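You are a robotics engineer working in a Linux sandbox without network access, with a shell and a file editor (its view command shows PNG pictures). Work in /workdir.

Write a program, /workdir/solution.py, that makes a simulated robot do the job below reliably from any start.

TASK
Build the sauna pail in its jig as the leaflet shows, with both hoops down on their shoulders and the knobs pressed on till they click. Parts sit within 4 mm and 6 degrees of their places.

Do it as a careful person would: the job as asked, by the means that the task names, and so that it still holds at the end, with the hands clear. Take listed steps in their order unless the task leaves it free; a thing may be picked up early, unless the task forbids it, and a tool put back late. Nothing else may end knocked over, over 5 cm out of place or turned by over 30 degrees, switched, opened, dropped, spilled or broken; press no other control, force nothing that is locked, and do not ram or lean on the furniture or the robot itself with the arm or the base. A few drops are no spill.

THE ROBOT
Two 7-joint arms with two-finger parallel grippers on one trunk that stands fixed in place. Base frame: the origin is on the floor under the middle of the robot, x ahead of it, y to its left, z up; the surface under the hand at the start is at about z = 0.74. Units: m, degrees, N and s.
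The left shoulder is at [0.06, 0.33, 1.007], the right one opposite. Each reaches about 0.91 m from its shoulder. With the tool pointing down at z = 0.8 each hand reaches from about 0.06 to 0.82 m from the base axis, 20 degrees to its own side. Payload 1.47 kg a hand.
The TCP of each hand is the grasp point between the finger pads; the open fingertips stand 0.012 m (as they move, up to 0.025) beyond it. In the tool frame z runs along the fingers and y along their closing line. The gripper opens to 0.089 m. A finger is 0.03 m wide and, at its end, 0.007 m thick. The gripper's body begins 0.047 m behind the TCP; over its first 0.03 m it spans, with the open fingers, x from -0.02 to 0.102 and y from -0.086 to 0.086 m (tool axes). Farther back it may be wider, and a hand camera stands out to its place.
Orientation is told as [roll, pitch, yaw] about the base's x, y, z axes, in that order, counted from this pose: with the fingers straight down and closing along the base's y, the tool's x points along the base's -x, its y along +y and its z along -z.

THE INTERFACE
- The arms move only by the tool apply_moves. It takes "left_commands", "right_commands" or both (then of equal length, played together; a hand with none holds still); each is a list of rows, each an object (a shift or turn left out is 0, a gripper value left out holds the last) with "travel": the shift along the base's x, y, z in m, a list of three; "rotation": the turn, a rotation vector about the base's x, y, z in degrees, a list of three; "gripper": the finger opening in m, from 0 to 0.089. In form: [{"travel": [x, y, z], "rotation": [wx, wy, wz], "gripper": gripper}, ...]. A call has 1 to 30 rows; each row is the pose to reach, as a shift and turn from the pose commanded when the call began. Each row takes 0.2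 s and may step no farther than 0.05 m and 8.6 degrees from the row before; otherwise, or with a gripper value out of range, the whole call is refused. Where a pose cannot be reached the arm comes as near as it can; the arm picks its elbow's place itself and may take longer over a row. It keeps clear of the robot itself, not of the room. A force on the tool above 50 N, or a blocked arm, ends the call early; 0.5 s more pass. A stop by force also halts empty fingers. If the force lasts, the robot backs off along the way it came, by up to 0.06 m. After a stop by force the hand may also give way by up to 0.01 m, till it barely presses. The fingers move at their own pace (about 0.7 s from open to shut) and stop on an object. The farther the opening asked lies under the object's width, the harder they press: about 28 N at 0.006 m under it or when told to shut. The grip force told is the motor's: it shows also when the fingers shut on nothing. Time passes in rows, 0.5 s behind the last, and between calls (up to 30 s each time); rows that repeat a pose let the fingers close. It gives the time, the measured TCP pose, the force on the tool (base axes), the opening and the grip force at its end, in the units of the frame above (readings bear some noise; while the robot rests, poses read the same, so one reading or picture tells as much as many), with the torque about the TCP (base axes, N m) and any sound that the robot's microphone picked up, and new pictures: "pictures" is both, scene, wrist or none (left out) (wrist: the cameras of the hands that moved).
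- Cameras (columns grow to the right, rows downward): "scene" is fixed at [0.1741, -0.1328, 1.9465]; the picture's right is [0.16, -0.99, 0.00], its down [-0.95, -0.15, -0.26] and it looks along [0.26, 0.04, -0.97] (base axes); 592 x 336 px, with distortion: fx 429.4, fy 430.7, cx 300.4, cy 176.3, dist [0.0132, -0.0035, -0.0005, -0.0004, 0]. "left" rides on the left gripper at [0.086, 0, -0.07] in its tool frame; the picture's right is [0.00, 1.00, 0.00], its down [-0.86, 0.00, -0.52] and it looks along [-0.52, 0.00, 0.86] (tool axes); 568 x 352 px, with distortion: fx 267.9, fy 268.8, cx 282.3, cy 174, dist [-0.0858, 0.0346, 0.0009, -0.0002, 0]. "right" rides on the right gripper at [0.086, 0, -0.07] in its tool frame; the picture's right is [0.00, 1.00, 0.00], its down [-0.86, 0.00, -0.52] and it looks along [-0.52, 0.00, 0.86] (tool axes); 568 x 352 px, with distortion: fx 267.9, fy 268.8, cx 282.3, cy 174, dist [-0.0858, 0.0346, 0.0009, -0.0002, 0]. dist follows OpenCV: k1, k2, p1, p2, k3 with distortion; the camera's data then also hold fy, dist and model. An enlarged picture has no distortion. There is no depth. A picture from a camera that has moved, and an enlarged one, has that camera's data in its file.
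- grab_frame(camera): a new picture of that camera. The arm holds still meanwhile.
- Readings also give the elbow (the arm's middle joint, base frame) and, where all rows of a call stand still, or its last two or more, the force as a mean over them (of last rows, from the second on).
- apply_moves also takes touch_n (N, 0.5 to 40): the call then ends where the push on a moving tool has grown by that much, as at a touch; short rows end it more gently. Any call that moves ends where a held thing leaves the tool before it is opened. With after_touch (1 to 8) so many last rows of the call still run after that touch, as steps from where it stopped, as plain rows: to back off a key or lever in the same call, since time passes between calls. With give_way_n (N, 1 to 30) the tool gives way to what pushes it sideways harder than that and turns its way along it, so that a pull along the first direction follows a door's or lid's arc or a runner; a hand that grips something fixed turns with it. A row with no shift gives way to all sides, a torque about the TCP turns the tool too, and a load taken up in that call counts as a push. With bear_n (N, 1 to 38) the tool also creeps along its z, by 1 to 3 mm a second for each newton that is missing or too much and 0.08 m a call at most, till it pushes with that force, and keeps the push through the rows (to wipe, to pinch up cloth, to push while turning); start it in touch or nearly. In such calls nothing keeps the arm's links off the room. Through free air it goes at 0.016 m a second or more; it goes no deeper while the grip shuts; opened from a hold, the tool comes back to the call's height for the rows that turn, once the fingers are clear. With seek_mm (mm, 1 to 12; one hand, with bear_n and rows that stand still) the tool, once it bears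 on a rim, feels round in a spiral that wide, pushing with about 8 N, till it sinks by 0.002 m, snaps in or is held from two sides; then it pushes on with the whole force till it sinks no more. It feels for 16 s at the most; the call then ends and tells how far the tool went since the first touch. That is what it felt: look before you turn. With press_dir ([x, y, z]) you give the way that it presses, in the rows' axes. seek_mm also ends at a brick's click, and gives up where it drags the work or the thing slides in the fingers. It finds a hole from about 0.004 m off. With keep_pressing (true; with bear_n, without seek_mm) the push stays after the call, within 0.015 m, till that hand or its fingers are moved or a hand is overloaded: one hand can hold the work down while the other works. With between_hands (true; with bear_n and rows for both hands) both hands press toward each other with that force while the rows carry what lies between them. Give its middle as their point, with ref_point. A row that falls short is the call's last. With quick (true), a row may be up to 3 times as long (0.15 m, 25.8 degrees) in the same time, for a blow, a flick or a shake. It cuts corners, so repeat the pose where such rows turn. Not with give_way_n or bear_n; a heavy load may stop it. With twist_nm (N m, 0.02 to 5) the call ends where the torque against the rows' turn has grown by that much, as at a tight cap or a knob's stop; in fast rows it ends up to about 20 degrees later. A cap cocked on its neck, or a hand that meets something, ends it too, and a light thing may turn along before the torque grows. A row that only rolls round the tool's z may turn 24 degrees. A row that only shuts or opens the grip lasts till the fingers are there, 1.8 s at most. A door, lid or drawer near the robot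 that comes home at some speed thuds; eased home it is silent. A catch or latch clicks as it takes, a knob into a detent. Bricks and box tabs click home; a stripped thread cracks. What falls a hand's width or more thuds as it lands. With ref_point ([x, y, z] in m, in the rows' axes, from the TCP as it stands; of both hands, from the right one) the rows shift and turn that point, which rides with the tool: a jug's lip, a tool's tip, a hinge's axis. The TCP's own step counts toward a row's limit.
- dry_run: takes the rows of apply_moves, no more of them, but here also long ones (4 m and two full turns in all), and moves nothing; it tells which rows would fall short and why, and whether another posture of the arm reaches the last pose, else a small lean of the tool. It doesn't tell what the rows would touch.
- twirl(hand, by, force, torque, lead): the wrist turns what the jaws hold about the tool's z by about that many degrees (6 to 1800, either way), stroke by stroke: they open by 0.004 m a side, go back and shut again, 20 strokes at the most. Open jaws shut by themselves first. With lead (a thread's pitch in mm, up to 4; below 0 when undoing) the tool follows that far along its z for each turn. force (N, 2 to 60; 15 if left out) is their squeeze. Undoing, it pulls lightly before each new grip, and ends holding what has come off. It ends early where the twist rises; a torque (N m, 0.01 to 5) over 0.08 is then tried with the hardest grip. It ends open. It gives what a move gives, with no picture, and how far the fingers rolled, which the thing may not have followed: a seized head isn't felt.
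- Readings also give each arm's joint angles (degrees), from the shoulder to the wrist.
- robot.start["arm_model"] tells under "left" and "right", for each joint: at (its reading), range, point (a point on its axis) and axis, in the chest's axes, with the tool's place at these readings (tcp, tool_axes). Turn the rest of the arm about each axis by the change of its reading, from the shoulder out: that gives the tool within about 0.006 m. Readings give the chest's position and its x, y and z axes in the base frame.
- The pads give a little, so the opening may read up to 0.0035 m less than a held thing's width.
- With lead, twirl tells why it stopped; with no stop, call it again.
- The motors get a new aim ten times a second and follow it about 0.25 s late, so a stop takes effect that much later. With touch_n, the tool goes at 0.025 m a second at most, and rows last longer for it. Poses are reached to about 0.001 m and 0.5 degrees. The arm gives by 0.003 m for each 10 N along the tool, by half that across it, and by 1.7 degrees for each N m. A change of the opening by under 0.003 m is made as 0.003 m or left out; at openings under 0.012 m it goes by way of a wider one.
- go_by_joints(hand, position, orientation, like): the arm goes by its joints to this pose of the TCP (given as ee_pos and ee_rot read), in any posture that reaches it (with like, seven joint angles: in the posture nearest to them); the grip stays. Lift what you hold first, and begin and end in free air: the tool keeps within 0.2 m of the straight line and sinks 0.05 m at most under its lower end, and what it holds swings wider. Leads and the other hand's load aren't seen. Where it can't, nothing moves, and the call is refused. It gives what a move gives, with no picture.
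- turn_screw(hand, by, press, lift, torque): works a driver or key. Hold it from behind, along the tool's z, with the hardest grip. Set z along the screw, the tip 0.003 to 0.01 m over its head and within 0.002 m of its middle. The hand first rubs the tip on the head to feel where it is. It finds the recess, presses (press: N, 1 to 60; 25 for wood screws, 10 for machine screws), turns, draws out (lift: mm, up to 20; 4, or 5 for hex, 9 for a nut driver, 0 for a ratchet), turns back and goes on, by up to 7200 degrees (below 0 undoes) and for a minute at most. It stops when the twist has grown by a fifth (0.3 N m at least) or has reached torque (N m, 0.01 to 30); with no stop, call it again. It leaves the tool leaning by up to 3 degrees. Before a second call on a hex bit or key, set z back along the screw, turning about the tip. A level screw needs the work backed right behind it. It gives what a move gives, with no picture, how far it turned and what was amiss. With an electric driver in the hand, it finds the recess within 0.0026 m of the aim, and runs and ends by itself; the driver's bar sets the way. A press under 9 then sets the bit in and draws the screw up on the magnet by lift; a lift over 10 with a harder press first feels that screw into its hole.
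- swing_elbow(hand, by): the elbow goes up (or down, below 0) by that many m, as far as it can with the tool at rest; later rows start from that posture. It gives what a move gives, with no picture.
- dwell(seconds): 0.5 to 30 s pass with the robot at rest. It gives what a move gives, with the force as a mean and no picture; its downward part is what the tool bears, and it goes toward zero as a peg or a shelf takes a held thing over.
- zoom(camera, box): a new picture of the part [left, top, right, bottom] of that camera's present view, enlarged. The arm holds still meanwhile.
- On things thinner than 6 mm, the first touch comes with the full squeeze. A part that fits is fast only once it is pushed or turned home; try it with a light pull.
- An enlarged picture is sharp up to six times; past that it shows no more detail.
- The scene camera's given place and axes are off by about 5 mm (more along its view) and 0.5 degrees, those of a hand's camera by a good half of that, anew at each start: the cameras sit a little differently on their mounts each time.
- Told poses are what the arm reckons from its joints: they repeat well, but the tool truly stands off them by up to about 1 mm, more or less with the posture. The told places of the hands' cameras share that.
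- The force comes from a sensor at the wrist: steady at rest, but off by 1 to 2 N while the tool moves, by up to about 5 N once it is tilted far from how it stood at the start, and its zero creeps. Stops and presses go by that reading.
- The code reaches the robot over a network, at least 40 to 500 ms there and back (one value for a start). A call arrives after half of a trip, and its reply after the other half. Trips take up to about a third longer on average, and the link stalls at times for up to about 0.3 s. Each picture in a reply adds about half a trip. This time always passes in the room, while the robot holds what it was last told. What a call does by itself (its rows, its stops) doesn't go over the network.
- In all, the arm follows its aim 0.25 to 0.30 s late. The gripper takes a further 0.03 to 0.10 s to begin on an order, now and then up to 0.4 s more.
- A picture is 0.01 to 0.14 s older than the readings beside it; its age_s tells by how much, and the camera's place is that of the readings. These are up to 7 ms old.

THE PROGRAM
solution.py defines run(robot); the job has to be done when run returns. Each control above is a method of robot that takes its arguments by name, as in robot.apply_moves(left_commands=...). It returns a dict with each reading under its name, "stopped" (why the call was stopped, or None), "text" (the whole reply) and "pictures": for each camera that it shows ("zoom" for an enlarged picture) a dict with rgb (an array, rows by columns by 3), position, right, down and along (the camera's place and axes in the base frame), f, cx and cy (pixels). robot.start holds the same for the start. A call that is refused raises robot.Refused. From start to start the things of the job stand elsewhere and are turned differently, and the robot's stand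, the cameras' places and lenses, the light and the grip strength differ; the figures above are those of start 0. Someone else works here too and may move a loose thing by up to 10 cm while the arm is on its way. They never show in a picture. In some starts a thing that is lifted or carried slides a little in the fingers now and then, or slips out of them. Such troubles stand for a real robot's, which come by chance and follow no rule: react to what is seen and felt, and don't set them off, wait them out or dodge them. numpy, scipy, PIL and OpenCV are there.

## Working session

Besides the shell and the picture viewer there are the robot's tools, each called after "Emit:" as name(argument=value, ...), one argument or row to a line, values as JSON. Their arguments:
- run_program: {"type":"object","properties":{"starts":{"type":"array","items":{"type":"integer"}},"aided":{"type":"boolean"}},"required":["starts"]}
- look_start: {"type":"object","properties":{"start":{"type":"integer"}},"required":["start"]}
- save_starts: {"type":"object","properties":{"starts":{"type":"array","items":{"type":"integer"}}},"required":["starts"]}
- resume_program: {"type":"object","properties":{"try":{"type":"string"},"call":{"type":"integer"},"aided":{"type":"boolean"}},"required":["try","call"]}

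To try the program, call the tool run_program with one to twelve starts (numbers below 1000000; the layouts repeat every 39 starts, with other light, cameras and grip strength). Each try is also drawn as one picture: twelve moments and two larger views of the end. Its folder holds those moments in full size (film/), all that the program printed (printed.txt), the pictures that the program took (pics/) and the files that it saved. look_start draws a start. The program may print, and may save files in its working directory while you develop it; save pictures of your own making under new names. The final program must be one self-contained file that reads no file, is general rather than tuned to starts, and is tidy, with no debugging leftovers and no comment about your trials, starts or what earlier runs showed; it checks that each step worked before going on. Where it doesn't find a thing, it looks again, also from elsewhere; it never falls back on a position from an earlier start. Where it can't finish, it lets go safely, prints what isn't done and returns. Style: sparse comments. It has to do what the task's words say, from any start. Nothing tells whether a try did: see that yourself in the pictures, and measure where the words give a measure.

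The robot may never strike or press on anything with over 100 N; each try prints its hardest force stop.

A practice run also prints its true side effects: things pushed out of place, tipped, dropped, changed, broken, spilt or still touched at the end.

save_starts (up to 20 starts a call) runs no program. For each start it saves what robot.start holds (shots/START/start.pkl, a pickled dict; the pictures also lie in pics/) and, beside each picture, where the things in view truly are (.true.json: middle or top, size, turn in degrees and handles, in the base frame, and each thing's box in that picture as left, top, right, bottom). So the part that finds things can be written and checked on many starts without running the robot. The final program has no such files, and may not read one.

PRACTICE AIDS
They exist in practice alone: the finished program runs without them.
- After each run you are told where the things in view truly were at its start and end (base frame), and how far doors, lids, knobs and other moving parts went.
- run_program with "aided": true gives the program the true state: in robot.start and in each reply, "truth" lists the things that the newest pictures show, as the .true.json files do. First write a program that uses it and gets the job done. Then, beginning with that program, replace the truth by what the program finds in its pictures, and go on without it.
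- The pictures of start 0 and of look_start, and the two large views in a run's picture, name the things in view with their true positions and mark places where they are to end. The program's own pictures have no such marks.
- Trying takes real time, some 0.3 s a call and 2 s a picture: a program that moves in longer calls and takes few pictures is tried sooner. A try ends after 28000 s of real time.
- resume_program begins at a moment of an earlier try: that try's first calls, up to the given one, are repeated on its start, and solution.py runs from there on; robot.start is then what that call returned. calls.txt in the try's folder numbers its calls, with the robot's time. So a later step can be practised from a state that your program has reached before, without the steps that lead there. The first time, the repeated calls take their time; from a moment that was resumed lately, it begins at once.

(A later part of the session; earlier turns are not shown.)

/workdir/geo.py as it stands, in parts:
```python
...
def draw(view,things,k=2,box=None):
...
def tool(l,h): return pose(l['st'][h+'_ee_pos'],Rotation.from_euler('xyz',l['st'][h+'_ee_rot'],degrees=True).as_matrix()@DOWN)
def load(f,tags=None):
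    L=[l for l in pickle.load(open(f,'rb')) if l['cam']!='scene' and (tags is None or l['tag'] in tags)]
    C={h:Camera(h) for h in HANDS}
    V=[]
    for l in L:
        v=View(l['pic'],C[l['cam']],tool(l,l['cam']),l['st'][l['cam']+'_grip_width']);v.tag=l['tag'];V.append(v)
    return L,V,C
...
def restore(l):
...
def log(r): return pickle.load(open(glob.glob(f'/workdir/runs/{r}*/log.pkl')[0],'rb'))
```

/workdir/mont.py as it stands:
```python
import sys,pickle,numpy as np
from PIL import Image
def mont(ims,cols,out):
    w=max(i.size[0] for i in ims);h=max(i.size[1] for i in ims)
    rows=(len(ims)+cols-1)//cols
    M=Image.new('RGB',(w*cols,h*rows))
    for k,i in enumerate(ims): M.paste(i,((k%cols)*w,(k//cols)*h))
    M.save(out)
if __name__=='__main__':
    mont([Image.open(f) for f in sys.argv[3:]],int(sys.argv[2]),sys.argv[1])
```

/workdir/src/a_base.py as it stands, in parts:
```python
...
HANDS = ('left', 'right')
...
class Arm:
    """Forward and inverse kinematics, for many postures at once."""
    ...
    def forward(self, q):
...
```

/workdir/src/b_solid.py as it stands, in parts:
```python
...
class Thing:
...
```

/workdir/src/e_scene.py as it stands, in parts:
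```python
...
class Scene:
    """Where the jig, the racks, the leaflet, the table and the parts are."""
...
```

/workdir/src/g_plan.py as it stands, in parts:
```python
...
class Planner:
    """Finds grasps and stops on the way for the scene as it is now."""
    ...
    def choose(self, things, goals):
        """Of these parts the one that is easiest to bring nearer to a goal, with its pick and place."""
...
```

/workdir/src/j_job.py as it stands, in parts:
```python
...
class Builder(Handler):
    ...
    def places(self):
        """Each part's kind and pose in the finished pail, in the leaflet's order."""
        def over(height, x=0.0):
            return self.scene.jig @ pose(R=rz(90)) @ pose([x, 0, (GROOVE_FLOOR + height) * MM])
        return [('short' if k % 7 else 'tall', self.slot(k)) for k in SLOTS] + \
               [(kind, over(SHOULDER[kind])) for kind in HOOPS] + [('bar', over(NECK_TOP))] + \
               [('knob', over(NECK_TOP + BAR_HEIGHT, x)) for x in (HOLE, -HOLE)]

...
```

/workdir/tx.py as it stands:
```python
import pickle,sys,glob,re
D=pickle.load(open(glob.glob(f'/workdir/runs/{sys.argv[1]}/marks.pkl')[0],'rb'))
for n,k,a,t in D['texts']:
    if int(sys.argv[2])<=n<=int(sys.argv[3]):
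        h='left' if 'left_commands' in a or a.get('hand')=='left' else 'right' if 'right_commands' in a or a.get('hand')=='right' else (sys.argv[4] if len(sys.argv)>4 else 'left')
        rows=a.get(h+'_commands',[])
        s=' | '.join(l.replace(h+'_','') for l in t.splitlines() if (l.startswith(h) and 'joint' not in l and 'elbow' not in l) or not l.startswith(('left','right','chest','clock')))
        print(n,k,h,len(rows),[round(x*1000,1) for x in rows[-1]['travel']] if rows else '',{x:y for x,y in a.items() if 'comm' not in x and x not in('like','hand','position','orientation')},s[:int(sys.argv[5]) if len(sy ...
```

Emit:
run_program(
  starts=[117,118,119,122,127,128,129,130,133,134,135,140],
)

```text
start 117: the program did not end by itself; ended at 163 s after 85 calls; force stops 0; side effects: none; picture: runs/023_start117/film.png
truly, at the start (base frame, m): tall brown stave middle [0.476, -0.493, 0.839], turned 58.0 degrees; short pale stave middle [0.68, -0.078, 0.802], turned -25.0 degrees; short pale stave middle [0.357, -0.452, 0.802], turned 122.0 degrees; short pale stave middle [0.462, -0.21, 0.802], turned -79.0 degrees; short pale stave middle [0.417, -0.315, 0.802], turned -9.0 degrees; short pale stave middle [0.342, -0.19, 0.802], turned -174.0 degrees; short pale stave middle [0.35, -0.336, 0.802], turned 171.0 degrees; tall brown stave middle [0.378, 0.203, 0.839], turned -157.0 degrees; short pale stave middle [0.696, 0.096, 0.802], turned -33.0 degrees; short pale stave middle [0.447, 0.032, 0.802], turned -160.0 degrees; short pale stave middle [0.384, 0.007, 0.802], turned -47.0 degrees; short pale stave middle [0.507, 0.2, 0.757], turned -125.0 degrees; short pale stave middle [0.413, -0.161, 0.802], turned -40.0 degrees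; short pale stave middle [0.597, 0.032, 0.802], turned 43.0 degrees; wide copper hoop middle [0.589, 0.319, 0.748], turned 30.0 degrees; narrow copper hoop middle [0.713, -0.446, 0.748], turned -4.0 degrees
truly, at the end (base frame, m): tall brown stave middle [0.476, -0.493, 0.839], turned 58.0 degrees; short pale stave middle [0.68, -0.078, 0.802], turned -25.0 degrees; short pale stave middle [0.357, -0.452, 0.802], turned 122.0 degrees; short pale stave middle [0.462, -0.21, 0.802], turned -79.0 degrees; short pale stave middle [0.417, -0.315, 0.802], turned -9.0 degrees; short pale stave middle [0.342, -0.19, 0.802], turned -174.0 degrees; short pale stave middle [0.35, -0.336, 0.802], turned 171.0 degrees; tall brown stave middle [0.378, 0.203, 0.839], turned -157.0 degrees; short pale stave middle [0.696, 0.096, 0.802], turned -33.0 degrees; short pale stave middle [0.447, 0.032, 0.802], turned -160.0 degrees; short pale stave middle [0.384, 0.007, 0.802], turned -47.0 degrees; short pale stave middle [0.507, 0.2, 0.757], turned -125.0 degrees; short pale stave middle [0.413, -0.161, 0.802], turned -40.0 degrees; short pale stave middle [0.597, 0.032, 0.802], turned 43.0 degrees; wide copper hoop middle [0.589, 0.319, 0.748], turned 30.0 degrees; narrow copper hoop middle [0.713, -0.446, 0.748], turned -4.0 degrees

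start 118: the simulator could not run this start; take another

start 119: the program ran to its end; ended at 1397 s after 831 calls; force stops 0; side effects: none; picture: runs/023_start119/film.png
truly, at the start (base frame, m): tall brown stave middle [0.33, -0.184, 0.839], turned 176.0 degrees; short pale stave middle [0.644, -0.032, 0.802], turned 18.0 degrees; short pale stave middle [0.361, -0.411, 0.802], turned -118.0 degrees; short pale stave middle [0.561, -0.009, 0.802], turned 91.0 degrees; short pale stave middle [0.659, -0.317, 0.802], turned -173.0 degrees; short pale stave middle [0.371, -0.252, 0.802], turned -105.0 degrees; short pale stave middle [0.317, -0.357, 0.802], turned 172.0 degrees; tall brown stave middle [0.341, -0.08, 0.839], turned -155.0 degrees; short pale stave middle [0.443, 0.188, 0.756], turned 91.0 degrees; short pale stave middle [0.647, 0.107, 0.802], turned 39.0 degrees; short pale stave middle [0.553, -0.238, 0.802], turned -136.0 degrees; short pale stave middle [0.303, 0.228, 0.802], turned 106.0 degrees; short pale stave middle [0.611, -0.13, 0.802], turned 169.0 degrees; short pale stave middle [0.334, -0.01, 0.802], turned -29.0 degrees; wide copper hoop middle [0.564, 0.286, 0.748], turned 55.0 degrees; narrow copper hoop middle [0.572, -0.481, 0.748], turned 177.0 degrees
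truly, at the end (base frame, m): tall brown stave middle [0.48, -0.055, 0.849], turned 90.0 degrees; short pale stave middle [0.407, -0.113, 0.812], turned 167.0 degrees; short pale stave middle [0.554, -0.146, 0.812], turned -12.0 degrees; short pale stave middle [0.447, -0.062, 0.812], turned 116.0 degrees; short pale stave middle [0.554, -0.113, 0.812], turned 13.0 degrees; short pale stave middle [0.421, -0.083, 0.812], turned 142.0 degrees; short pale stave middle [0.513, -0.062, 0.812], turned 64.0 degrees; tall brown stave middle [0.482, -0.206, 0.849], turned -89.0 degrees; short pale stave middle [0.407, -0.147, 0.812], turned -167.0 degrees; short pale stave middle [0.422, -0.178, 0.812], turned -142.0 degrees; short pale stave middle [0.54, -0.177, 0.812], turned -38.0 degrees; short pale stave middle [0.449, -0.199, 0.812], turned -114.0 degrees; short pale stave middle [0.539, -0.082, 0.812], turned 39.0 degrees; short pale stave middle [0.514, -0.198, 0.812], turned -63.0 degrees; wide copper hoop middle [0.479, -0.13, 0.788], turned -146.0 degrees; narrow copper hoop middle [0.48, -0.13, 0.854], turned -90.0 degrees
[]
The pail is built.
clock 1396.9 cpu 113

start 122: the program ran to its end; ended at 1662 s after 1029 calls; force stops 0; side effects: none; picture: runs/023_start122/film.png
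truly, at the start (base frame, m): tall brown stave middle [0.54, -0.016, 0.839], turned 85.0 degrees; short pale stave middle [0.547, -0.203, 0.802], turned -168.0 degrees; short pale stave middle [0.495, -0.275, 0.777], turned -130.0 degrees; short pale stave middle [0.602, -0.387, 0.802], turned -92.0 degrees; short pale stave middle [0.262, -0.456, 0.802], turned -151.0 degrees; short pale stave middle [0.366, -0.201, 0.802], turned 133.0 degrees; short pale stave middle [0.344, -0.382, 0.802], turned 2.0 degrees; tall brown stave middle [0.285, 0.166, 0.839], turned -93.0 degrees; short pale stave middle [0.24, 0.171, 0.802], turned 3.0 degrees; short pale stave middle [0.262, -0.125, 0.802], turned 75.0 degrees; short pale stave middle [0.271, -0.019, 0.802], turned 166.0 degrees; short pale stave middle [0.574, -0.107, 0.802], turned 5.0 degrees; short pale stave middle [0.524, 0.032, 0.802], turned 138.0 degrees; short pale stave middle [0.437, 0.177, 0.802], turned -107.0 degrees; wide copper hoop middle [0.41, 0.323, 0.748], turned 85.0 degrees; narrow copper hoop middle [0.47, -0.415, 0.748], turned -90.0 degrees
truly, at the end (base frame, m): tall brown stave middle [0.43, -0.005, 0.849], turned 90.0 degrees; short pale stave middle [0.49, -0.127, 0.812], turned -38.0 degrees; short pale stave middle [0.357, -0.1, 0.812], turned -167.0 degrees; short pale stave middle [0.504, -0.063, 0.812], turned 13.0 degrees; short pale stave middle [0.398, -0.012, 0.812], turned 115.0 degrees; short pale stave middle [0.373, -0.129, 0.812], turned -140.0 degrees; short pale stave middle [0.399, -0.15, 0.812], turned -115.0 degrees; tall brown stave middle [0.432, -0.155, 0.849], turned -90.0 degrees; short pale stave middle [0.357, -0.063, 0.812], turned 167.0 degrees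; short pale stave middle [0.372, -0.032, 0.812], turned 141.0 degrees; short pale stave middle [0.489, -0.033, 0.812], turned 39.0 degrees; short pale stave middle [0.463, -0.012, 0.812], turned 64.0 degrees; short pale stave middle [0.464, -0.148, 0.812], turned -64.0 degrees; short pale stave middle [0.504, -0.097, 0.812], turned -13.0 degrees; wide copper hoop middle [0.43, -0.08, 0.788], turned 155.0 degrees; narrow copper hoop middle [0.431, -0.08, 0.854], turned -109.0 degrees
[('it found no way there; nothing moved.', 2), ('stopped in row 10 (left hand): the held thing', 1)]
The pail is built.
clock 1661.8 cpu 175

start 127: the program ran to its end; ended at 1464 s after 848 calls; force stops 0; side effects: none; picture: runs/023_start127/film.png
truly, at the start (base frame, m): tall brown stave middle [0.462, -0.281, 0.772], turned 166.0 degrees; short pale stave middle [0.306, -0.394, 0.802], turned -73.0 degrees; short pale stave middle [0.412, -0.332, 0.802], turned 17.0 degrees; short pale stave middle [0.64, -0.181, 0.802], turned -111.0 degrees; short pale stave middle [0.332, -0.498, 0.802], turned 13.0 degrees; short pale stave middle [0.28, -0.02, 0.802], turned 50.0 degrees; short pale stave middle [0.419, -0.447, 0.802], turned 27.0 degrees; tall brown stave middle [0.346, 0.151, 0.839], turned 169.0 degrees; short pale stave middle [0.633, -0.081, 0.802], turned -26.0 degrees; short pale stave middle [0.296, 0.302, 0.802], turned 96.0 degrees; short pale stave middle [0.621, 0.018, 0.802], turned -46.0 degrees; short pale stave middle [0.29, -0.127, 0.802], turned -146.0 degrees; short pale stave middle [0.53, 0.05, 0.802], turned 94.0 degrees; short pale stave middle [0.576, 0.015, 0.802], turned -177.0 degrees; wide copper hoop middle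 [0.521, 0.321, 0.748], turned 70.0 degrees; narrow copper hoop middle [0.569, -0.452, 0.748], turned -6.0 degrees
truly, at the end (base frame, m): tall brown stave middle [0.48, -0.155, 0.85], turned -90.0 degrees; short pale stave middle [0.421, -0.127, 0.812], turned -141.0 degrees; short pale stave middle [0.513, -0.148, 0.812], turned -64.0 degrees; short pale stave middle [0.539, -0.032, 0.812], turned 39.0 degrees; short pale stave middle [0.554, -0.096, 0.812], turned -12.0 degrees; short pale stave middle [0.539, -0.127, 0.812], turned -39.0 degrees; short pale stave middle [0.553, -0.062, 0.812], turned 13.0 degrees; tall brown stave middle [0.48, -0.005, 0.85], turned 90.0 degrees; short pale stave middle [0.448, -0.012, 0.812], turned 116.0 degrees; short pale stave middle [0.421, -0.033, 0.812], turned 141.0 degrees; short pale stave middle [0.407, -0.063, 0.812], turned 168.0 degrees; short pale stave middle [0.513, -0.012, 0.813], turned 64.0 degrees; short pale stave middle [0.447, -0.148, 0.812], turned -116.0 degrees; short pale stave middle [0.407, -0.097, 0.812], turned -167.0 degrees; wide copper hoop middle [0.479, -0.08, 0.788], turned -168.0 degrees; narrow copper hoop middle [0.481, -0.08, 0.854], turned -166.0 degrees
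[('the fingers missed a part.', 1)]
The pail is built.
clock 1464.3 cpu 133

start 128: the program did not end by itself; ended at 138 s after 85 calls; force stops 0; side effects: none; picture: runs/023_start128/film.png
truly, at the start (base frame, m): tall brown stave middle [0.449, -0.269, 0.839], turned -137.0 degrees; short pale stave middle [0.711, -0.113, 0.802], turned 116.0 degrees; short pale stave middle [0.353, -0.36, 0.802], turned 134.0 degrees; short pale stave middle [0.641, -0.104, 0.802], turned -17.0 degrees; short pale stave middle [0.414, 0.054, 0.802], turned -128.0 degrees; short pale stave middle [0.36, -0.046, 0.802], turned -134.0 degrees; short pale stave middle [0.565, -0.163, 0.802], turned 70.0 degrees; tall brown stave middle [0.35, 0.071, 0.839], turned -129.0 degrees; short pale stave middle [0.57, 0.14, 0.777], turned -92.0 degrees; short pale stave middle [0.458, 0.187, 0.802], turned -79.0 degrees; short pale stave middle [0.656, 0.073, 0.802], turned -96.0 degrees; short pale stave middle [0.708, 0.031, 0.802], turned -64.0 degrees; short pale stave middle [0.565, 0.315, 0.802], turned -159.0 degrees; short pale stave middle [0.42, -0.146, 0.802], turned 83.0 degrees; wide copper hoop middle [0.72, 0.316, 0.748], turned -14.0 degrees; narrow copper hoop middle [0.679, -0.388, 0.748], turned -74.0 degrees
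truly, at the end (base frame, m): tall brown stave middle [0.449, -0.269, 0.839], turned -137.0 degrees; short pale stave middle [0.711, -0.113, 0.802], turned 116.0 degrees; short pale stave middle [0.353, -0.36, 0.802], turned 134.0 degrees; short pale stave middle [0.641, -0.104, 0.802], turned -17.0 degrees; short pale stave middle [0.414, 0.054, 0.802], turned -128.0 degrees; short pale stave middle [0.36, -0.046, 0.802], turned -134.0 degrees; short pale stave middle [0.565, -0.163, 0.802], turned 70.0 degrees; tall brown stave middle [0.35, 0.071, 0.839], turned -129.0 degrees; short pale stave middle [0.57, 0.14, 0.777], turned -92.0 degrees; short pale stave middle [0.458, 0.187, 0.802], turned -79.0 degrees; short pale stave middle [0.656, 0.073, 0.802], turned -96.0 degrees; short pale stave middle [0.708, 0.031, 0.802], turned -64.0 degrees; short pale stave middle [0.565, 0.315, 0.802], turned -159.0 degrees; short pale stave middle [0.42, -0.146, 0.802], turned 83.0 degrees; wide copper hoop middle [0.72, 0.316, 0.748], turned -14.0 degrees; narrow copper hoop middle [0.679, -0.388, 0.748], turned -74.0 degrees

start 129: the program did not end by itself; ended at 151 s after 86 calls; force stops 0; side effects: none; picture: runs/023_start129/film.png
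truly, at the start (base frame, m): tall brown stave middle [0.359, -0.366, 0.839], turned 16.0 degrees; short pale stave middle [0.34, -0.557, 0.802], turned -161.0 degrees; short pale stave middle [0.543, -0.066, 0.802], turned 155.0 degrees; short pale stave middle [0.327, -0.243, 0.802], turned 73.0 degrees; short pale stave middle [0.253, -0.168, 0.802], turned -49.0 degrees; short pale stave middle [0.613, -0.353, 0.802], turned 30.0 degrees; short pale stave middle [0.484, -0.355, 0.802], turned -81.0 degrees; tall brown stave middle [0.283, 0.177, 0.839], turned -165.0 degrees; short pale stave middle [0.617, -0.127, 0.802], turned 110.0 degrees; short pale stave middle [0.581, -0.167, 0.802], turned 84.0 degrees; short pale stave middle [0.25, -0.095, 0.802], turned -28.0 degrees; short pale stave middle [0.589, -0.01, 0.802], turned -70.0 degrees; short pale stave middle [0.298, -0.053, 0.749], turned -87.0 degrees; short pale stave middle [0.529, -0.006, 0.765], turned -93.0 degrees; wide copper hoop middle [0.543, 0.257, 0.748], turned -95.0 degrees; narrow copper hoop middle [0.544, -0.548, 0.748], turned 94.0 degrees
truly, at the end (base frame, m): tall brown stave middle [0.359, -0.366, 0.839], turned 16.0 degrees; short pale stave middle [0.34, -0.557, 0.802], turned -161.0 degrees; short pale stave middle [0.543, -0.066, 0.802], turned 155.0 degrees; short pale stave middle [0.327, -0.243, 0.802], turned 73.0 degrees; short pale stave middle [0.253, -0.168, 0.802], turned -49.0 degrees; short pale stave middle [0.613, -0.353, 0.802], turned 30.0 degrees; short pale stave middle [0.484, -0.355, 0.802], turned -81.0 degrees; tall brown stave middle [0.283, 0.177, 0.839], turned -165.0 degrees; short pale stave middle [0.617, -0.127, 0.802], turned 110.0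 degrees; short pale stave middle [0.581, -0.167, 0.802], turned 84.0 degrees; short pale stave middle [0.25, -0.095, 0.802], turned -28.0 degrees; short pale stave middle [0.589, -0.01, 0.802], turned -70.0 degrees; short pale stave middle [0.298, -0.053, 0.749], turned -87.0 degrees; short pale stave middle [0.529, -0.006, 0.765], turned -93.0 degrees; wide copper hoop middle [0.543, 0.257, 0.748], turned -95.0 degrees; narrow copper hoop middle [0.544, -0.548, 0.748], turned 94.0 degrees

start 130: the program ran to its end; ended at 1840 s after 1040 calls; force stops 0; side effects: none; picture: runs/023_start130/film.png
truly, at the start (base frame, m): tall brown stave middle [0.518, -0.492, 0.839], turned -167.0 degrees; short pale stave middle [0.449, -0.335, 0.802], turned -57.0 degrees; short pale stave middle [0.69, 0.001, 0.802], turned -12.0 degrees; short pale stave middle [0.381, -0.421, 0.802], turned 55.0 degrees; short pale stave middle [0.449, -0.42, 0.802], turned 144.0 degrees; short pale stave middle [0.572, -0.164, 0.779], turned -93.0 degrees; short pale stave middle [0.472, -0.535, 0.802], turned 162.0 degrees; tall brown stave middle [0.747, -0.035, 0.839], turned 40.0 degrees; short pale stave middle [0.435, -0.049, 0.802], turned 160.0 degrees; short pale stave middle [0.5, 0.254, 0.802], turned -8.0 degrees; short pale stave middle [0.428, 0.027, 0.802], turned -141.0 degrees; short pale stave middle [0.75, 0.047, 0.802], turned 4.0 degrees; short pale stave middle [0.421, -0.177, 0.802], turned -109.0 degrees; short pale stave middle [0.496, 0.019, 0.802], turned 98.0 degrees; wide copper hoop middle [0.74, 0.298, 0.748], turned 100.0 degrees; narrow copper hoop middle [0.731, -0.453, 0.748], turned 176.0 degrees
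truly, at the end (base frame, m): tall brown stave middle [0.581, -0.006, 0.849], turned 90.0 degrees; short pale stave middle [0.507, -0.063, 0.812], turned 167.0 degrees; short pale stave middle [0.523, -0.129, 0.812], turned -140.0 degrees; short pale stave middle [0.613, -0.012, 0.812], turned 64.0 degrees; short pale stave middle [0.64, -0.127, 0.812], turned -38.0 degrees; short pale stave middle [0.614, -0.148, 0.812], turned -64.0 degrees; short pale stave middle [0.654, -0.063, 0.812], turned 13.0 degrees; tall brown stave middle [0.582, -0.156, 0.849], turned -89.0 degrees; short pale stave middle [0.521, -0.033, 0.812], turned 141.0 degrees; short pale stave middle [0.549, -0.149, 0.812], turned -114.0 degrees; short pale stave middle [0.654, -0.097, 0.812], turned -13.0 degrees; short pale stave middle [0.507, -0.098, 0.812], turned -167.0 degrees; short pale stave middle [0.547, -0.012, 0.812], turned 115.0 degrees; short pale stave middle [0.639, -0.033, 0.812], turned 39.0 degrees; wide copper hoop middle [0.58, -0.08, 0.788], turned 86.0 degrees; narrow copper hoop middle [0.581, -0.081, 0.854], turned 47.0 degrees
[('the arm fell short.', 1), ('the fingers missed a part.', 1)]
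The pail is built.
clock 1840.0 cpu 178

start 133: the simulator could not run this start; take another

start 134: the simulator could not run this start; take another

start 135: the program ran to its end; ended at 1673 s after 934 calls; force stops 0; side effects: none; picture: runs/023_start135/film.png
truly, at the start (base frame, m): tall brown stave middle [0.627, -0.046, 0.756], turned 177.0 degrees; short pale stave middle [0.618, -0.238, 0.802], turned 57.0 degrees; short pale stave middle [0.545, 0.075, 0.802], turned 107.0 degrees; short pale stave middle [0.672, -0.009, 0.802], turned -4.0 degrees; short pale stave middle [0.347, -0.403, 0.802], turned 46.0 degrees; short pale stave middle [0.44, -0.476, 0.802], turned 109.0 degrees; short pale stave middle [0.33, -0.052, 0.802], turned -142.0 degrees; tall brown stave middle [0.602, -0.103, 0.839], turned 161.0 degrees; short pale stave middle [0.62, 0.119, 0.749], turned 95.0 degrees; short pale stave middle [0.294, 0.082, 0.802], turned -158.0 degrees; short pale stave middle [0.681, -0.123, 0.749], turned 105.0 degrees; short pale stave middle [0.44, 0.257, 0.802], turned -165.0 degrees; short pale stave middle [0.306, 0.309, 0.802], turned 70.0 degrees; short pale stave middle [0.365, 0.067, 0.802], turned 18.0 degrees; wide copper hoop middle [0.664, 0.357, 0.748], turned 69.0 degrees; narrow copper hoop middle [0.604, -0.393, 0.748], turned -85.0 degrees
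truly, at the end (base frame, m): tall brown stave middle [0.481, -0.105, 0.849], turned -89.0 degrees; short pale stave middle [0.422, 0.018, 0.812], turned 141.0 degrees; short pale stave middle [0.539, 0.017, 0.812], turned 39.0 degrees; short pale stave middle [0.448, -0.098, 0.812], turned -115.0 degrees; short pale stave middle [0.513, 0.038, 0.812], turned 64.0 degrees; short pale stave middle [0.448, 0.038, 0.812], turned 116.0 degrees; short pale stave middle [0.539, -0.078, 0.812], turned -39.0 degrees; tall brown stave middle [0.48, 0.045, 0.849], turned 90.0 degrees; short pale stave middle [0.406, -0.013, 0.812], turned 167.0 degrees; short pale stave middle [0.513, -0.099, 0.813], turned -64.0 degrees; short pale stave middle [0.406, -0.047, 0.812], turned -167.0 degrees; short pale stave middle [0.554, -0.013, 0.812], turned 13.0 degrees; short pale stave middle [0.421, -0.077, 0.812], turned -141.0 degrees; short pale stave middle [0.554, -0.046, 0.812], turned -12.0 degrees; wide copper hoop middle [0.479, -0.03, 0.789], turned 161.0 degrees; narrow copper hoop middle [0.48, -0.03, 0.854], turned 97.0 degrees
[('the fingers missed a part.', 1)]
The pail is built.
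clock 1672.6 cpu 149

start 140: the simulator could not run this start; take another
```

```bash
cd /workdir; free -m; cat /sys/fs/cgroup/memory.max /sys/fs/cgroup/memory.peak /sys/fs/cgroup/memory.events 2>/dev/null; df -h /workdir | tail -1; du -sh runs; ls runs/023_start117 runs/023_start118 2>&1 | head -20; tail -5 runs/023_start117/printed.txt; tail -3 runs/023_start117/calls.txt; dmesg 2>/dev/null | tail -5; for s in 119 122 127 130 135; do echo == $s; grep -n -B3 "Looking again" runs/023_start$s/dev.txt | cut -c1-200; done
```

```text
               total        used        free      shared  buff/cache   available
Mem:            3984         371        3474          13         368        3613
Swap:              0           0           0
/dev/vda        252G  5.8G   76G   8% /
4.2G	runs
runs/023_start117:
calls.txt
film
film.png
pics
printed.txt
solution.py

runs/023_start118:
pics
printed.txt
solution.py
83 161.0 s go_by_joints
84 162.3 s dwell
85 162.6 s zoom
== 119
== 122
107-@475  short stops 1 right [ 0.495 -0.276  0.776] tilt 88 tool 34 54 w 0.0339 0.3 0.8 to [ 0.563 -0.256  0.75 ]
108-  pick 0.57 1.01 [0.0025 2.2038]
109-  grip 0.0335 [-0.03  0.25  1.69] [0.0009 0.2893]
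110:Looking again: it found no way there; nothing moved.
--
113-@558  short stops 1 right [ 0.495 -0.279  0.776] tilt 88 tool 34 54 w 0.0356 0.6 0.8 to [ 0.563 -0.256  0.75 ]
114-  pick 0.54 0.9 [0.0022 1.735 ]
115-  grip 0.0351 [0.02 0.16 1.87] [0.0009 0.0608]
116:Looking again: it found no way there; nothing moved.
--
138-@713  wide stops 0 left [0.409 0.324 0.748] tilt 0 tool 0 0 w 0.0036000000000000003 0.0 0.0 to [ 0.43  -0.08   0.871]
139-  pick 0.31 1.86 [0.0035 2.5795]
140-  grip 0.0041 [-0.27 -0.09 -0.16] [0.0004 0.0985]
141:Looking again: stopped in row 10 (left hand): the held thing left the tool; the commanded pose is now the measured one.
== 127
18-@145  tall stops 0 left [0.463 0.094 0.85 ] tilt 0 tool 0 0 w 0.009000000000000001 0.0 0.0 to [ 0.479 -0.149  0.75 ]
19-  pick 0.24 1.02 [0.0023 1.5885]
20-  grip 0.0232 [ 0.3 -0.3  1.4] [0.049 0.285]
21:Looking again: the fingers missed a part.
== 130
44-  grip 0.0112 [ 0.14 -0.1  -0.09] [0.0004 0.2028]
45-  held 0.62 0 [-0.3 -0.2 -0.2] [-0.2 -0.2  0.3]
46-  target 0.56 [ 0.5 -0.  -0. ]
47:Looking again: the arm fell short.
--
155-@758 examine examined [('t', 0.52, 2.88, [9.8, -0.6, -1.0]), ('t', 0.52, 2.83, [0.4, 1.6, -0.8]), ('s', 0.35, 2.14, [-0.1, -0.3, -1.3]), ('s', 0.37, 2.46, [0.6, 1.1, -1.7]), ('s', 0.2, 2.01, [-0.2
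156-straighten tall
157-  grip 0.0223 [-0.2  0.3  0. ] [0.0484 0.2672]
158:Looking again: the fingers missed a part.
== 135
156-@688  narrow stops 0 right [ 0.604 -0.394  0.748] tilt 0 tool 0 0 w 0.0036000000000000003 0.0 0.0 to [ 0.481 -0.031  0.871]
157-  pick 0.48 2.23 [0.0008 0.9214]
158-  grip 0.0175 [-0.4  0.   0.6] [0.0112 0.2567]
159:Looking again: the fingers missed a part.
```

```bash
cd /workdir && python tx.py 023_start135 694 700 right 420; echo; python tx.py 023_start127 151 156 left 420; echo; grep -n -A12 "^@.*fell short" runs/023_start130/dev.txt | head -3; sed -n '42,48p;150,166p' runs/023_start130/dev.txt | cut -c1-700
```

```text
694 dwell right 0  {'seconds': 0.5} ee_pos: [0.6823, -0.3905, 0.8218] | ee_rot: [0.1, 0.0, -87.5] | ft_force: [0.1, 0.1, -0.1] | mean force: [0.03, 0.08, -0.05] | wrist_torque: [-0.02, 0.03, 0.06] | grip_width: 0.0376 | finger_force: 0.0
695 grab_frame right 0  {'camera': 'right'} taken
696 apply_moves right 1 [-0.1, 0.7, -0.7] {} ee_pos: [0.6824, -0.3904, 0.8209] | ee_rot: [0.1, 0.0, -87.0] | ft_force: [0.2, 0.2, 0.0] | wrist_torque: [-0.04, 0.03, 0.06] | grip_width: 0.0175 | finger_force: 0.1
697 apply_moves right 1 [-0.2, 0.6, 0.2] {} ee_pos: [0.6821, -0.3888, 0.8208] | ee_rot: [0.1, 0.0, -86.4] | ft_force: [0.2, 0.1, 0.1] | wrist_torque: [-0.01, 0.04, 0.06] | grip_width: 0.0175 | finger_force: 0.1
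698 apply_moves right 10 [0.1, -1.0, -49.7] {'touch_n': 5} ee_pos: [0.6832, -0.3903, 0.7823] | ee_rot: [-0.1, 0.0, -87.0] | ft_force: [-0.4, 0.0, 0.6] | wrist_torque: [-0.03, 0.02, 0.07] | grip_width: 0.0175 | finger_force: 0.1 | stopped in row 10 (right hand): the force on the tool changed by as much as was asked; the commanded pose now lies on the row's line, as far along as the tool got
699 apply_moves right 1 [0.0, 0.0, 0.0] {} ee_pos: [0.6822, -0.3896, 0.7823] | ee_rot: [0.0, 0.0, -87.0] | ft_force: [0.1, 0.1, 0.1] | mean force: [0.01, 0.08, 0.21] | wrist_torque: [-0.02, 0.03, 0.06] | grip_width: 0.0175 | finger_force: 0.0
700 apply_moves right 6 [0.0, 0.0, 50.0] {} ee_pos: [0.6819, -0.3898, 0.8325] | ee_rot: [0.0, 0.0, -87.0] | ft_force: [0.2, 0.3, -0.1] | wrist_torque: [-0.04, 0.04, 0.06] | grip_width: 0.0175 | finger_force: 0.0

151 dwell left 0  {'seconds': 0.5} ee_pos: [0.4567, 0.0945, 0.9757] | ee_rot: [0.0, 0.0, -90.0] | ft_force: [0.1, -0.1, 0.3] | mean force: [0.05, -0.14, 0.38] | wrist_torque: [0.0, 0.03, 0.0] | grip_width: 0.0431 | finger_force: 0.1
152 grab_frame left 0  {'camera': 'left'} taken
153 apply_moves left 3 [-0.2, 1.8, 1.3] {} ee_pos: [0.4568, 0.0964, 0.9769] | ee_rot: [-0.3, -0.6, -88.8] | ft_force: [0.3, -0.5, 0.2] | mean force: [0.29, -0.35, 0.21] | wrist_torque: [0.08, 0.05, 0.0] | grip_width: 0.0232 | finger_force: 0.2
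154 apply_moves left 10 [-0.4, -0.6, -49.9] {'touch_n': 5} ee_pos: [0.4572, 0.0959, 0.976] | ee_rot: [-0.1, -0.8, -88.8] | ft_force: [0.3, -0.3, 1.4] | wrist_torque: [0.05, 0.07, 0.01] | grip_width: 0.0232 | finger_force: 0.2 | stopped in row 3 (left hand): the force on the tool changed by as much as was asked; the commanded pose now lies on the row's line, as far along as the tool got
155 apply_moves left 1 [0.0, 0.0, 0.0] {} ee_pos: [0.4567, 0.0971, 0.976] | ee_rot: [-0.1, -0.8, -88.8] | ft_force: [0.1, -0.4, 0.8] | mean force: [0.16, -0.42, 1.0] | wrist_torque: [0.06, 0.03, 0.01] | grip_width: 0.0232 | finger_force: 0.0
156 apply_moves left 6 [0.1, 0.7, 50.0] {} ee_pos: [0.4564, 0.0969, 1.0259] | ee_rot: [0.0, -0.8, -88.8] | ft_force: [0.2, -0.2, -0.1] | wrist_torque: [0.03, 0.02, -0.01] | grip_width: 0.0232 | finger_force: 0.0

@281  short stops 0 right [ 0.435 -0.05   0.802] tilt 0 tool 20 20 w 0.0116 0.1 1.3 to [ 0.61  -0.142  0.75 ]
  pick 0.74 2.95 [0.0003 0.6719]
  grip 0.0112 [ 0.14 -0.1  -0.09] [0.0004 0.2028]
  held 0.62 0 [-0.3 -0.2 -0.2] [-0.2 -0.2  0.3]
  target 0.56 [ 0.5 -0.  -0. ]
Looking again: the arm fell short.
  lower True [ 0.2 -0.2  6.7]
  held 0.54 0 [-0.4 -0.6  0.7] [-1.5 -0.3 -0.2]
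  target 0.31 [-0.2  0.3 -0. ]
  lower False [-0.   0.1  0.4]
  held 0.64 0 [-0.1 -0.2  0.3] [-0.2 -0.1  0.1]
@745 drop @748 examine examined [('t', 0.51, 2.89, [9.8, -0.7, -1.3]), ('t', 0.52, 2.82, [0.3, 1.5, -0.8]), ('s', 0.35, 2.15, [-0.0, -0.2, -1.4]), ('s', 0.36, 2.43, [0.6, 1.1, -1.6]), ('s', 0.2, 2.03, [-0.1, -1.5, -0.8]), ('s', 0.25, 2.36, [0.8, 1.5, -1.1]), ('s', 0.29, 2.36, [0.1, 1.1, -0.9]), ('s', 0.34, 2.4, [0.7, -0.8, -1.2]), ('s', 0.53, 1.82, [0.0, 0.5, -0.4]), ('s', 0.39, 1.73, [0.5, 1.2, -0.4]), ('s', 0.29, 0.29, [0.2, 0.6, -1.7]), ('s', 0.26, -0.62, [1.1, 0.6, -1.1]), ('s', 0.29, -0.13, [0.4, 0.0, -1.6]), ('s', 0.38, -0.16, [0.5, 1.4, -1.3]), ('w', 0.42, 2.11, [0.3, -0.3, 0.8])]
@758 examine examined [('t', 0.52, 2.88, [9.8, -0.6, -1.0]), ('t', 0.52, 2.83, [0.4, 1.6, -0.8]), ('s', 0.35, 2.14, [-0.1, -0.3, -1.3]), ('s', 0.37, 2.46, [0.6, 1.1, -1.7]), ('s', 0.2, 2.01, [-0.2, -1.4, -0.8]), ('s', 0.26, 2.33, [0.6, 1.5, -1.0]), ('s', 0.29, 2.36, [0.1, 1.0, -1.0]), ('s', 0.34, 2.37, [0.7, -0.7, -1.3]), ('s', 0.53, 1.79, [0.0, 0.4, -0.4]), ('s', 0.39, 1.8, [0.5, 1.3, -0.3]), ('s', 0.29, 0.28, [0.2, 0.7, -1.8]), ('s', 0.27, -0.62, [1.1, 0.5, -1.1]), ('s', 0.29, -0.24, [0.5, 0.1, -1.7]), ('s', 0.38, -0.06, [0.5, 1.4, -1.3]), ('w', 0.4, 2.08, [0.2, -0.2, 1.0])]
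straighten tall
  grip 0.0223 [-0.2  0.3  0. ] [0.0484 0.2672]
Looking again: the fingers missed a part.
@778 stock stock 15 built; missing [] []
@829 examine examined [('t', 0.48, 2.79, [8.5, -0.3, -0.6]), ('t', 0.5, 2.84, [0.4, 1.4, -0.7]), ('s', 0.34, 2.27, [-0.2, -0.2, -1.0]), ('s', 0.37, 2.51, [0.3, 0.9, -1.2]), ('s', 0.21, 2.09, [0.1, -1.3, -0.7]), ('s', 0.23, 2.27, [0.3, 1.3, -0.4]), ('s', 0.36, 2.47, [-0.1, 1.3, -0.6]), ('s', 0.32, 2.52, [0.4, -0.6, -0.5]), ('s', 0.49, 1.75, [-0.0, 1.8, -0.5]), ('s', 0.36, 2.22, [0.6, 0.7, -0.0]), ('s', 0.24, 0.75, [0.4, -1.3, -1.0]), ('s', 0.26, -0.06, [0.9, 3.0, -1.0]), ('s', 0.3, 0.28, [0.5, -0.4, -1.2]), ('s', 0.38, 0.82, [0.6, 1.3, -1.2]), ('w', 0.44, 2.21, [0.5, -0.5, 0.6])]
straighten tall
  grip 0.0096 [ 0.71  0.64 -0.02] [0.0006 0.2521]
@854 examine examined [('t', 0.5, 2.8, [-0.4, -0.6, -0.5]), ('t', 0.51, 2.82, [0.2, 1.4, -0.7]), ('s', 0.35, 2.32, [0.3, -0.0, -1.5]), ('s', 0.37, 2.54, [0.2, 0.9, -1.2]), ('s', 0.21, 2.06, [0.2, -1.2, -0.6]), ('s', 0.22, 2.36, [0.3, 1.3, -0.3]), ('s', 0.36, 2.42, [-0.1, 1.3, -0.4]), ('s', 0.32, 2.5, [0.4, -0.4, -0.5]), ('s', 0.44, 1.71, [0.1, 1.8, -0.6]), ('s', 0.37, 2.25, [0.6, 0.4, 0.1]), ('s', 0.25, 0.38, [0.5, -1.1, -0.9]), ('s', 0.28, -0.12, [0.6, 2.9, -0.9]), ('s', 0.3, 0.16, [0.7, -0.3, -1.3]), ('s', 0.37, 0.75, [0.6, 1.2, -1.1]), ('w', 0.45, 2.19, [0.0, 0.1, 0.3])]
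@864  narrow stops 0 right [ 0.732 -0.454  0.748] tilt 0 tool 0 0 w 0.0036000000000000003 0.0 0.0 to [ 0.58  -0.08   0.871]
  pick 0.46 2.77 [0.0013 0.5504]
  grip 0.004 [0.97 0.54 0.01] [0.0006 0.1688]
```

```bash
cd /workdir && python tx.py 023_start122 483 494 right 300; python - <<'E'
import pickle
D=pickle.load(open('/workdir/runs/023_start122/marks.pkl','rb'))
for n,k,a,t in D['texts']:
    if 476<=n<=495 and (k=='go_by_joints' or n in(486,487,488)): print(n,k,{x:[round(v,2) for v in y] for x,y in a.items() if x in('like','position','orientation')},[l for l in t.splitlines() if 'right_joint' in l])
E
```

```text
483 apply_moves right 3 [4.2, 1.0, 0.1] {} ee_pos: [0.5514, -0.2068, 0.8411] | ee_rot: [1.1, -34.1, -130.6] | ft_force: [-0.2, -0.1, 1.3] | mean force: [0.07, 0.11, 1.47] | wrist_torque: [0.12, -0.12, 0.0] | grip_width: 0.0481 | finger_force: 0.0
484 apply_moves right 1 [-0.2, -0.8, -0.3] {} ee_pos: [0.5509, -0.2082, 0.8397] | ee_rot: [0.5, -34.3, -130.8] | ft_force: [0.2, 0.3, 1.7] | wrist_torque: [0.1, -0.09, 0.0] | grip_width: 0.0481 | finger_force: 0.2
485 apply_moves right 10 [-17.5, -21.3, -40.2] {'touch_n': 5} ee_pos: [0.5341, -0.2297, 0.8001] | ee_rot: [1.3, -34.6, -130.8] | ft_force: [0.0, 0.3, 1.4] | wrist_torque: [0.08, -0.09, 0.01] | grip_width: 0.0481 | finger_force: 0.1
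486 apply_moves right 1 [-0.7, 0.2, -0.6] {} ee_pos: [0.5329, -0.2292, 0.8001] | ee_rot: [1.1, -34.1, -130.6] | ft_force: [0.1, 0.2, 1.4] | wrist_torque: [0.08, -0.09, 0.01] | grip_width: 0.0481 | finger_force: 0.0
487 apply_moves right 1 [0.5, -0.3, -0.6] {} ee_pos: [0.534, -0.2291, 0.7991] | ee_rot: [1.1, -34.1, -131.2] | ft_force: [-0.2, 0.3, 1.6] | wrist_torque: [0.09, -0.12, 0.02] | grip_width: 0.0481 | finger_force: 0.0
488 apply_moves right 1 [0.0, 0.0, 0.0] {} ee_pos: [0.534, -0.2291, 0.7989] | ee_rot: [1.1, -34.1, -131.1] | ft_force: [0.0, 0.2, 1.7] | mean force: [-0.03, 0.25, 1.69] | wrist_torque: [0.09, -0.1, 0.01] | grip_width: 0.0335 | finger_force: 28.1
489 apply_moves right 6 [-0.6, -0.4, 30.6] {} ee_pos: [0.5333, -0.2295, 0.8291] | ee_rot: [1.1, -34.0, -131.1] | ft_force: [0.0, 0.2, 1.1] | wrist_torque: [0.1, -0.11, 0.01] | grip_width: 0.0335 | finger_force: 27.2
490 apply_moves right 9 [-1.8, -1.3, 203.4] {} ee_pos: [0.5309, -0.2315, 1.0334] | ee_rot: [3.3, -34.3, -131.1] | ft_force: [0.1, 0.3, 1.0] | mean force: [-0.11, 0.14, 1.54] | wrist_torque: [0.08, -0.08, 0.0] | grip_width: 0.0335 | finger_force: 27.9
491 go_by_joints right 0  {} ee_pos: [0.5496, -0.1071, 1.112] | ee_rot: [-9.8, -2.2, -112.7] | ft_force: [0.0, 0.2, 0.6] | wrist_torque: [-0.02, -0.03, 0.0] | grip_width: 0.0335 | finger_force: 27.8
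493 go_by_joints right 0  {} ee_pos: [0.6501, 0.0033, 1.3147] | ee_rot: [38.6, 74.6, -82.1] | ft_force: [-2.2, 0.6, 3.1] | wrist_torque: [-0.41, 0.29, -0.28] | grip_width: 0.0335 | finger_force: 27.5
476 go_by_joints {'position': [0.25, 0.6, 1.15], 'orientation': [0.0, 0.0, -40.0], 'like': [-54.87, -26.02, 0.0, 111.66, 0.01, 94.37, 85.13]} ['right_joint angles: [-53.6, -25.9, -0.7, 111.4, -0.5, 94.5, 85.8]']
477 go_by_joints {'position': [0.55, -0.21, 1.03], 'orientation': [3.44, -33.89, -131.38], 'like': [23.36, 31.69, 0.0, 64.51, -18.42, 112.67, -29.05]} ['right_joint angles: [22.9, 31.8, 0.7, 64.3, -18.6, 112.8, -28.9]']
486 apply_moves {} ['right_joint angles: [19.0, 37.8, 1.4, 92.6, -17.9, 80.3, -21.5]']
487 apply_moves {} ['right_joint angles: [18.9, 38.2, 1.3, 92.1, -17.6, 80.5, -21.3]']
488 apply_moves {} ['right_joint angles: [18.9, 38.2, 1.3, 92.1, -17.6, 80.5, -21.3]']
491 go_by_joints {'position': [0.55, -0.11, 1.11], 'orientation': [-9.71, -2.08, -112.72], 'like': [21.0, 23.3, 1.27, 61.18, 5.04, 103.82, -44.04]} ['right_joint angles: [20.1, 23.6, 2.6, 60.7, 4.5, 104.1, -43.7]']
493 go_by_joints {'position': [0.65, 0.0, 1.31], 'orientation': [39.14, 74.58, -81.58], 'like': [21.25, 6.35, 1.3, 86.84, 74.05, 36.39, -88.91]} ['right_joint angles: [17.9, 6.4, 5.0, 86.7, 73.2, 36.2, -88.4]']
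495 go_by_joints {'position': [0.67, -0.14, 1.28], 'orientation': [21.41, 82.67, -133.46], 'like': [20.15, -2.25, 2.5, 99.84, 108.4, 2.44, -111.26]} ['right_joint angles: [17.8, -2.3, 4.7, 99.9, 108.4, 2.6, -111.2]']
```

```bash
cd /workdir && grep -A8 "^@688" runs/023_start135/dev.txt | cut -c1-200; grep -h -A2 " narrow stops" runs/022_start59/dev.txt | cut -c1-200; grep -h -A2 " wide stops" runs/022_start86/dev.txt | cut -c1-200;  python - <<'E'
from geo import *
L=log('023_start135');ims=[]
for l in L:
    if l['n'] in (692,695) or 700<l['n']<712:
        S,v,h=restore(l);print(l['n'],l['cam']);ims.append(draw(v,S.things,1))
mont(ims[:6],2,'v/a.png')
E
```

```text
@688  narrow stops 0 right [ 0.604 -0.394  0.748] tilt 0 tool 0 0 w 0.0036000000000000003 0.0 0.0 to [ 0.481 -0.031  0.871]
  pick 0.48 2.23 [0.0008 0.9214]
  grip 0.0175 [-0.4  0.   0.6] [0.0112 0.2567]
Looking again: the fingers missed a part.
@701 stock surplus wide [0.877 0.397 0.955] 18 0.19965797319414297 0.8540372410433391
stock 15 built; missing [] []
@751 examine examined [('t', 0.53, 2.89, [0.1, -0.1, -1.0]), ('t', 0.53, 2.88, [0.5, 0.4, -0.6]), ('s', 0.33, 2.21, [-0.2, 0.3, -1.1]), ('s', 0.35, 2.13, [0.8, -0.1, -1.6]), ('s', 0.25, 2.23, [-0.3, -
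@761  narrow stops 0 right [ 0.633 -0.46   0.748] tilt 0 tool 0 0 w 0.0036000000000000003 0.0 0.0 to [ 0.481 -0.031  0.871]
  pick 0.52 2.98 [0.0012 1.3354]
@657  narrow stops 0 right [ 0.505 -0.448  0.748] tilt 0 tool 0 0 w 0.0036000000000000003 0.0 0.0 to [ 0.43  -0.08   0.871]
  pick 0.49 2.2 [0.0012 1.6495]
  grip 0.018 [ 0.3 -0.3  0.4] [0.0115 0.2821]
--
@730  narrow stops 0 right [ 0.561 -0.41   0.748] tilt 0 tool 0 0 w 0.0036000000000000003 0.0 0.0 to [ 0.43  -0.08   0.871]
  pick 0.48 2.43 [0.0019 2.1737]
  grip 0.004 [ 0.23 -0.12 -0.01] [0.0004 0.1514]
@509  wide stops 0 left [0.486 0.317 0.748] tilt 0 tool 0 0 w 0.0036000000000000003 0.0 0.0 to [ 0.43  -0.03   0.871]
  pick 0.44 2.39 [0.0035 2.5976]
  grip 0.0 [-0.73 -0.72 -0.42] [0.0003 0.2995]
--
@584  wide stops 0 left [0.558 0.286 0.748] tilt 0 tool 0 0 w 0.0036000000000000003 0.0 0.0 to [ 0.43  -0.03   0.871]
  pick 0.46 2.41 [0.0021 1.1206]
  grip 0.004 [-0.91 -0.84 -0.34] [0.0009 0.1691]
692 right
695 right
705 right
708 right
711 right
```

View /workdir/v/a.png

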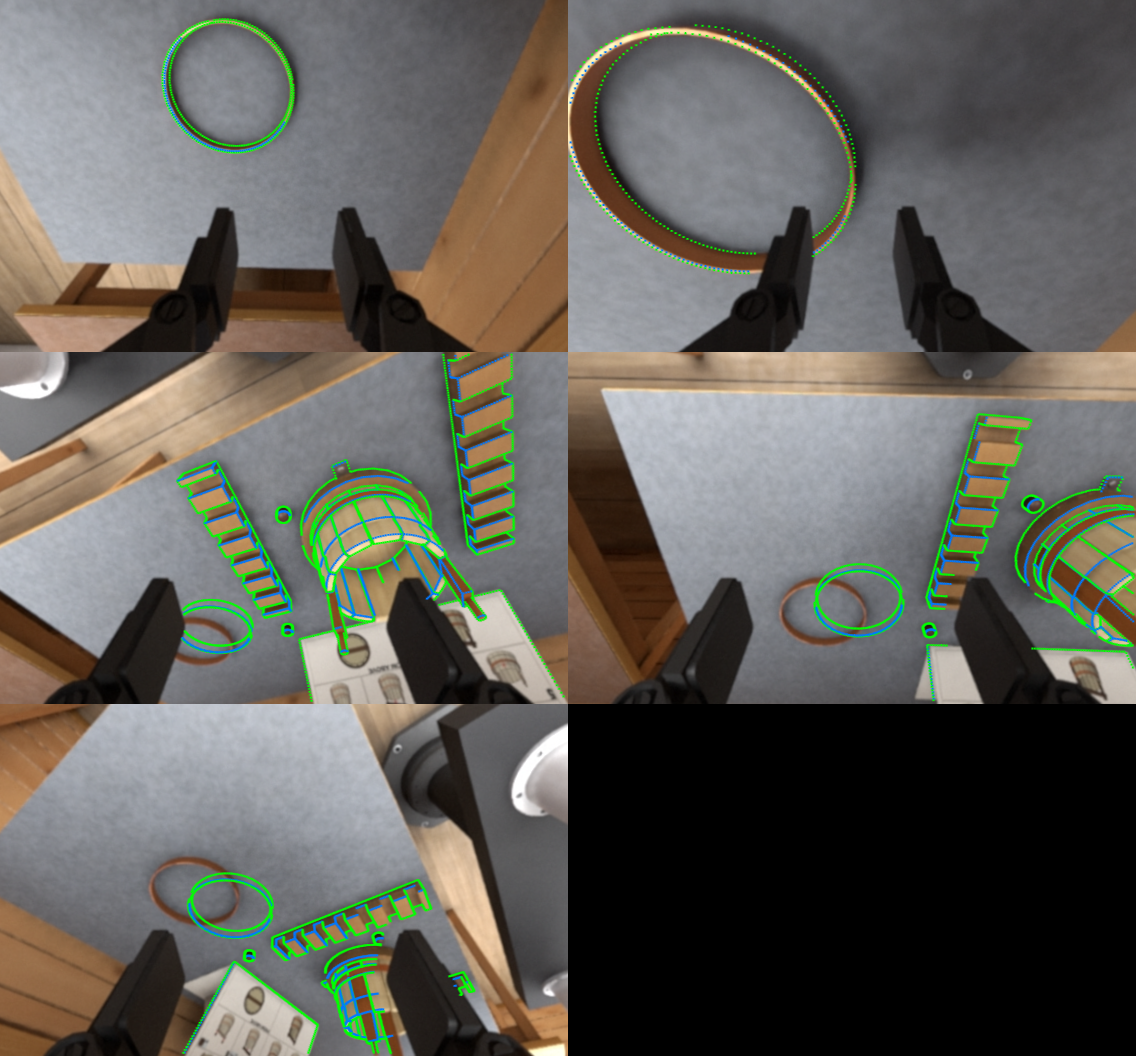

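```bash
cd /workdir && cat pl.py | head -40; cat > c4.py <<'E'
from geo import *
np.set_printoptions(suppress=True,precision=2,linewidth=150)
def state(r,n):
    D=pickle.load(open(f'runs/{r}/marks.pkl','rb'));st=D['marks'][n];S=Scene()
    def f(ts):
        out=[]
        for k,T,q,c in ts: t=Thing(k,T);t.quality,t.cover=q,c;out.append(t)
        return out
    S.fixtures,S.built,S.loose,S.outline=f(st['fixtures']),f(st['built']),f(st['loose']),st['outline']
    b=Builder.__new__(Builder);b.scene=S
    return S,{h:Arm(D['start'],h) for h in HANDS},b
if __name__=='__main__':
    S,A,b=state('023_start122',475)
    k,T=b.places()[len(S.built)]
    st,th,pk,pl=Planner(A,S).choose([t for t in S.loose if t.kind==k],[T])
    print(pk.q,pk.loaded[1],pk.loaded[0][-1][:3,3]);print(pl.q,pl.loaded[1]);print([c[:3,3] for c in pl.loaded[0]],pl.tool[:3,2])
    print(A['right'].forward(np.linspace(pk.loaded[1],pl.loaded[1],11))[0][:,:3,3])
E
python c4.py
```

```text
exec(open('geo.py').read())
st=pickle.load(open('shots/3/start.pkl','rb'));arms={h:Arm(st,h) for h in HANDS}
def slot(S,k): return S.jig@pose(R=rz(90+k*PITCH))@pose([APOTHEM*MM,0,GROOVE_FLOOR*MM])
def why(S,t,spot,final=False,most=40):
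    P=Planner(arms,S);n=0
    for h in HANDS:
        for g in GRASPS[t.kind]:
            if final and not g.final: continue
            for T in alike(t.kind,spot)[::1 if t.kind=='bar' else 4]:
                tool=T@g.T
                if tool[2,2]>-0.42: continue
                q,ok=arms[h].postures(tool);q=q[0]
                if not ok[0] and not final: continue
                low=lowest(tool,gripper(g.width))-S.table
                rooms={o.kind+str(i):round(min(Obstacles(S,[o]).room(gripper(w),[tool]) for w in (g.opening,g.width)),2) for i,o in enumerate(S.things) if o is not t}
                v=Visit(h,g,T,q,0);p=P.passable(v,t)
                n+=1
                if n<most: print(h,'tilt',round(180-tilt(tool)),'w',round(g.width/MM),ok[0],q[[3,5,6]].round(),'low',round(low/MM,1),'apart',round(P.apart(h,tool),3),{k:float(v) for k,v in rooms.items() if v<1},p,bool(v.empty),bool(v.loaded))
[ 20.57  36.75   0.    94.71 -18.73  78.35 -20.36] [ 21.84  25.45   0.    73.56 -18.83 109.53 -29.62] [ 0.53 -0.23  1.03]
[ 18.93  12.64   0.   158.51  21.59 -45.7   -4.01] [  22.4   -10.89    0.    112.98  143.59  -31.32 -134.12]
[array([ 0.54, -0.26,  0.87]), array([ 0.54, -0.26,  0.9 ]), array([ 0.54, -0.26,  1.12]), array([ 0.55, -0.25,  1.12])] [ 0.81 -0.   -0.59]
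[[ 0.53 -0.23  1.03]
 [ 0.55 -0.15  1.02]
 [ 0.56 -0.07  1.05]
 [ 0.59 -0.01  1.1 ]
 [ 0.62  0.01  1.16]
 [ 0.65  0.    1.22]
 [ 0.67 -0.04  1.25]
 [ 0.68 -0.11  1.26]
 [ 0.66 -0.17  1.23]
 [ 0.62 -0.23  1.18]
 [ 0.55 -0.25  1.12]]
```

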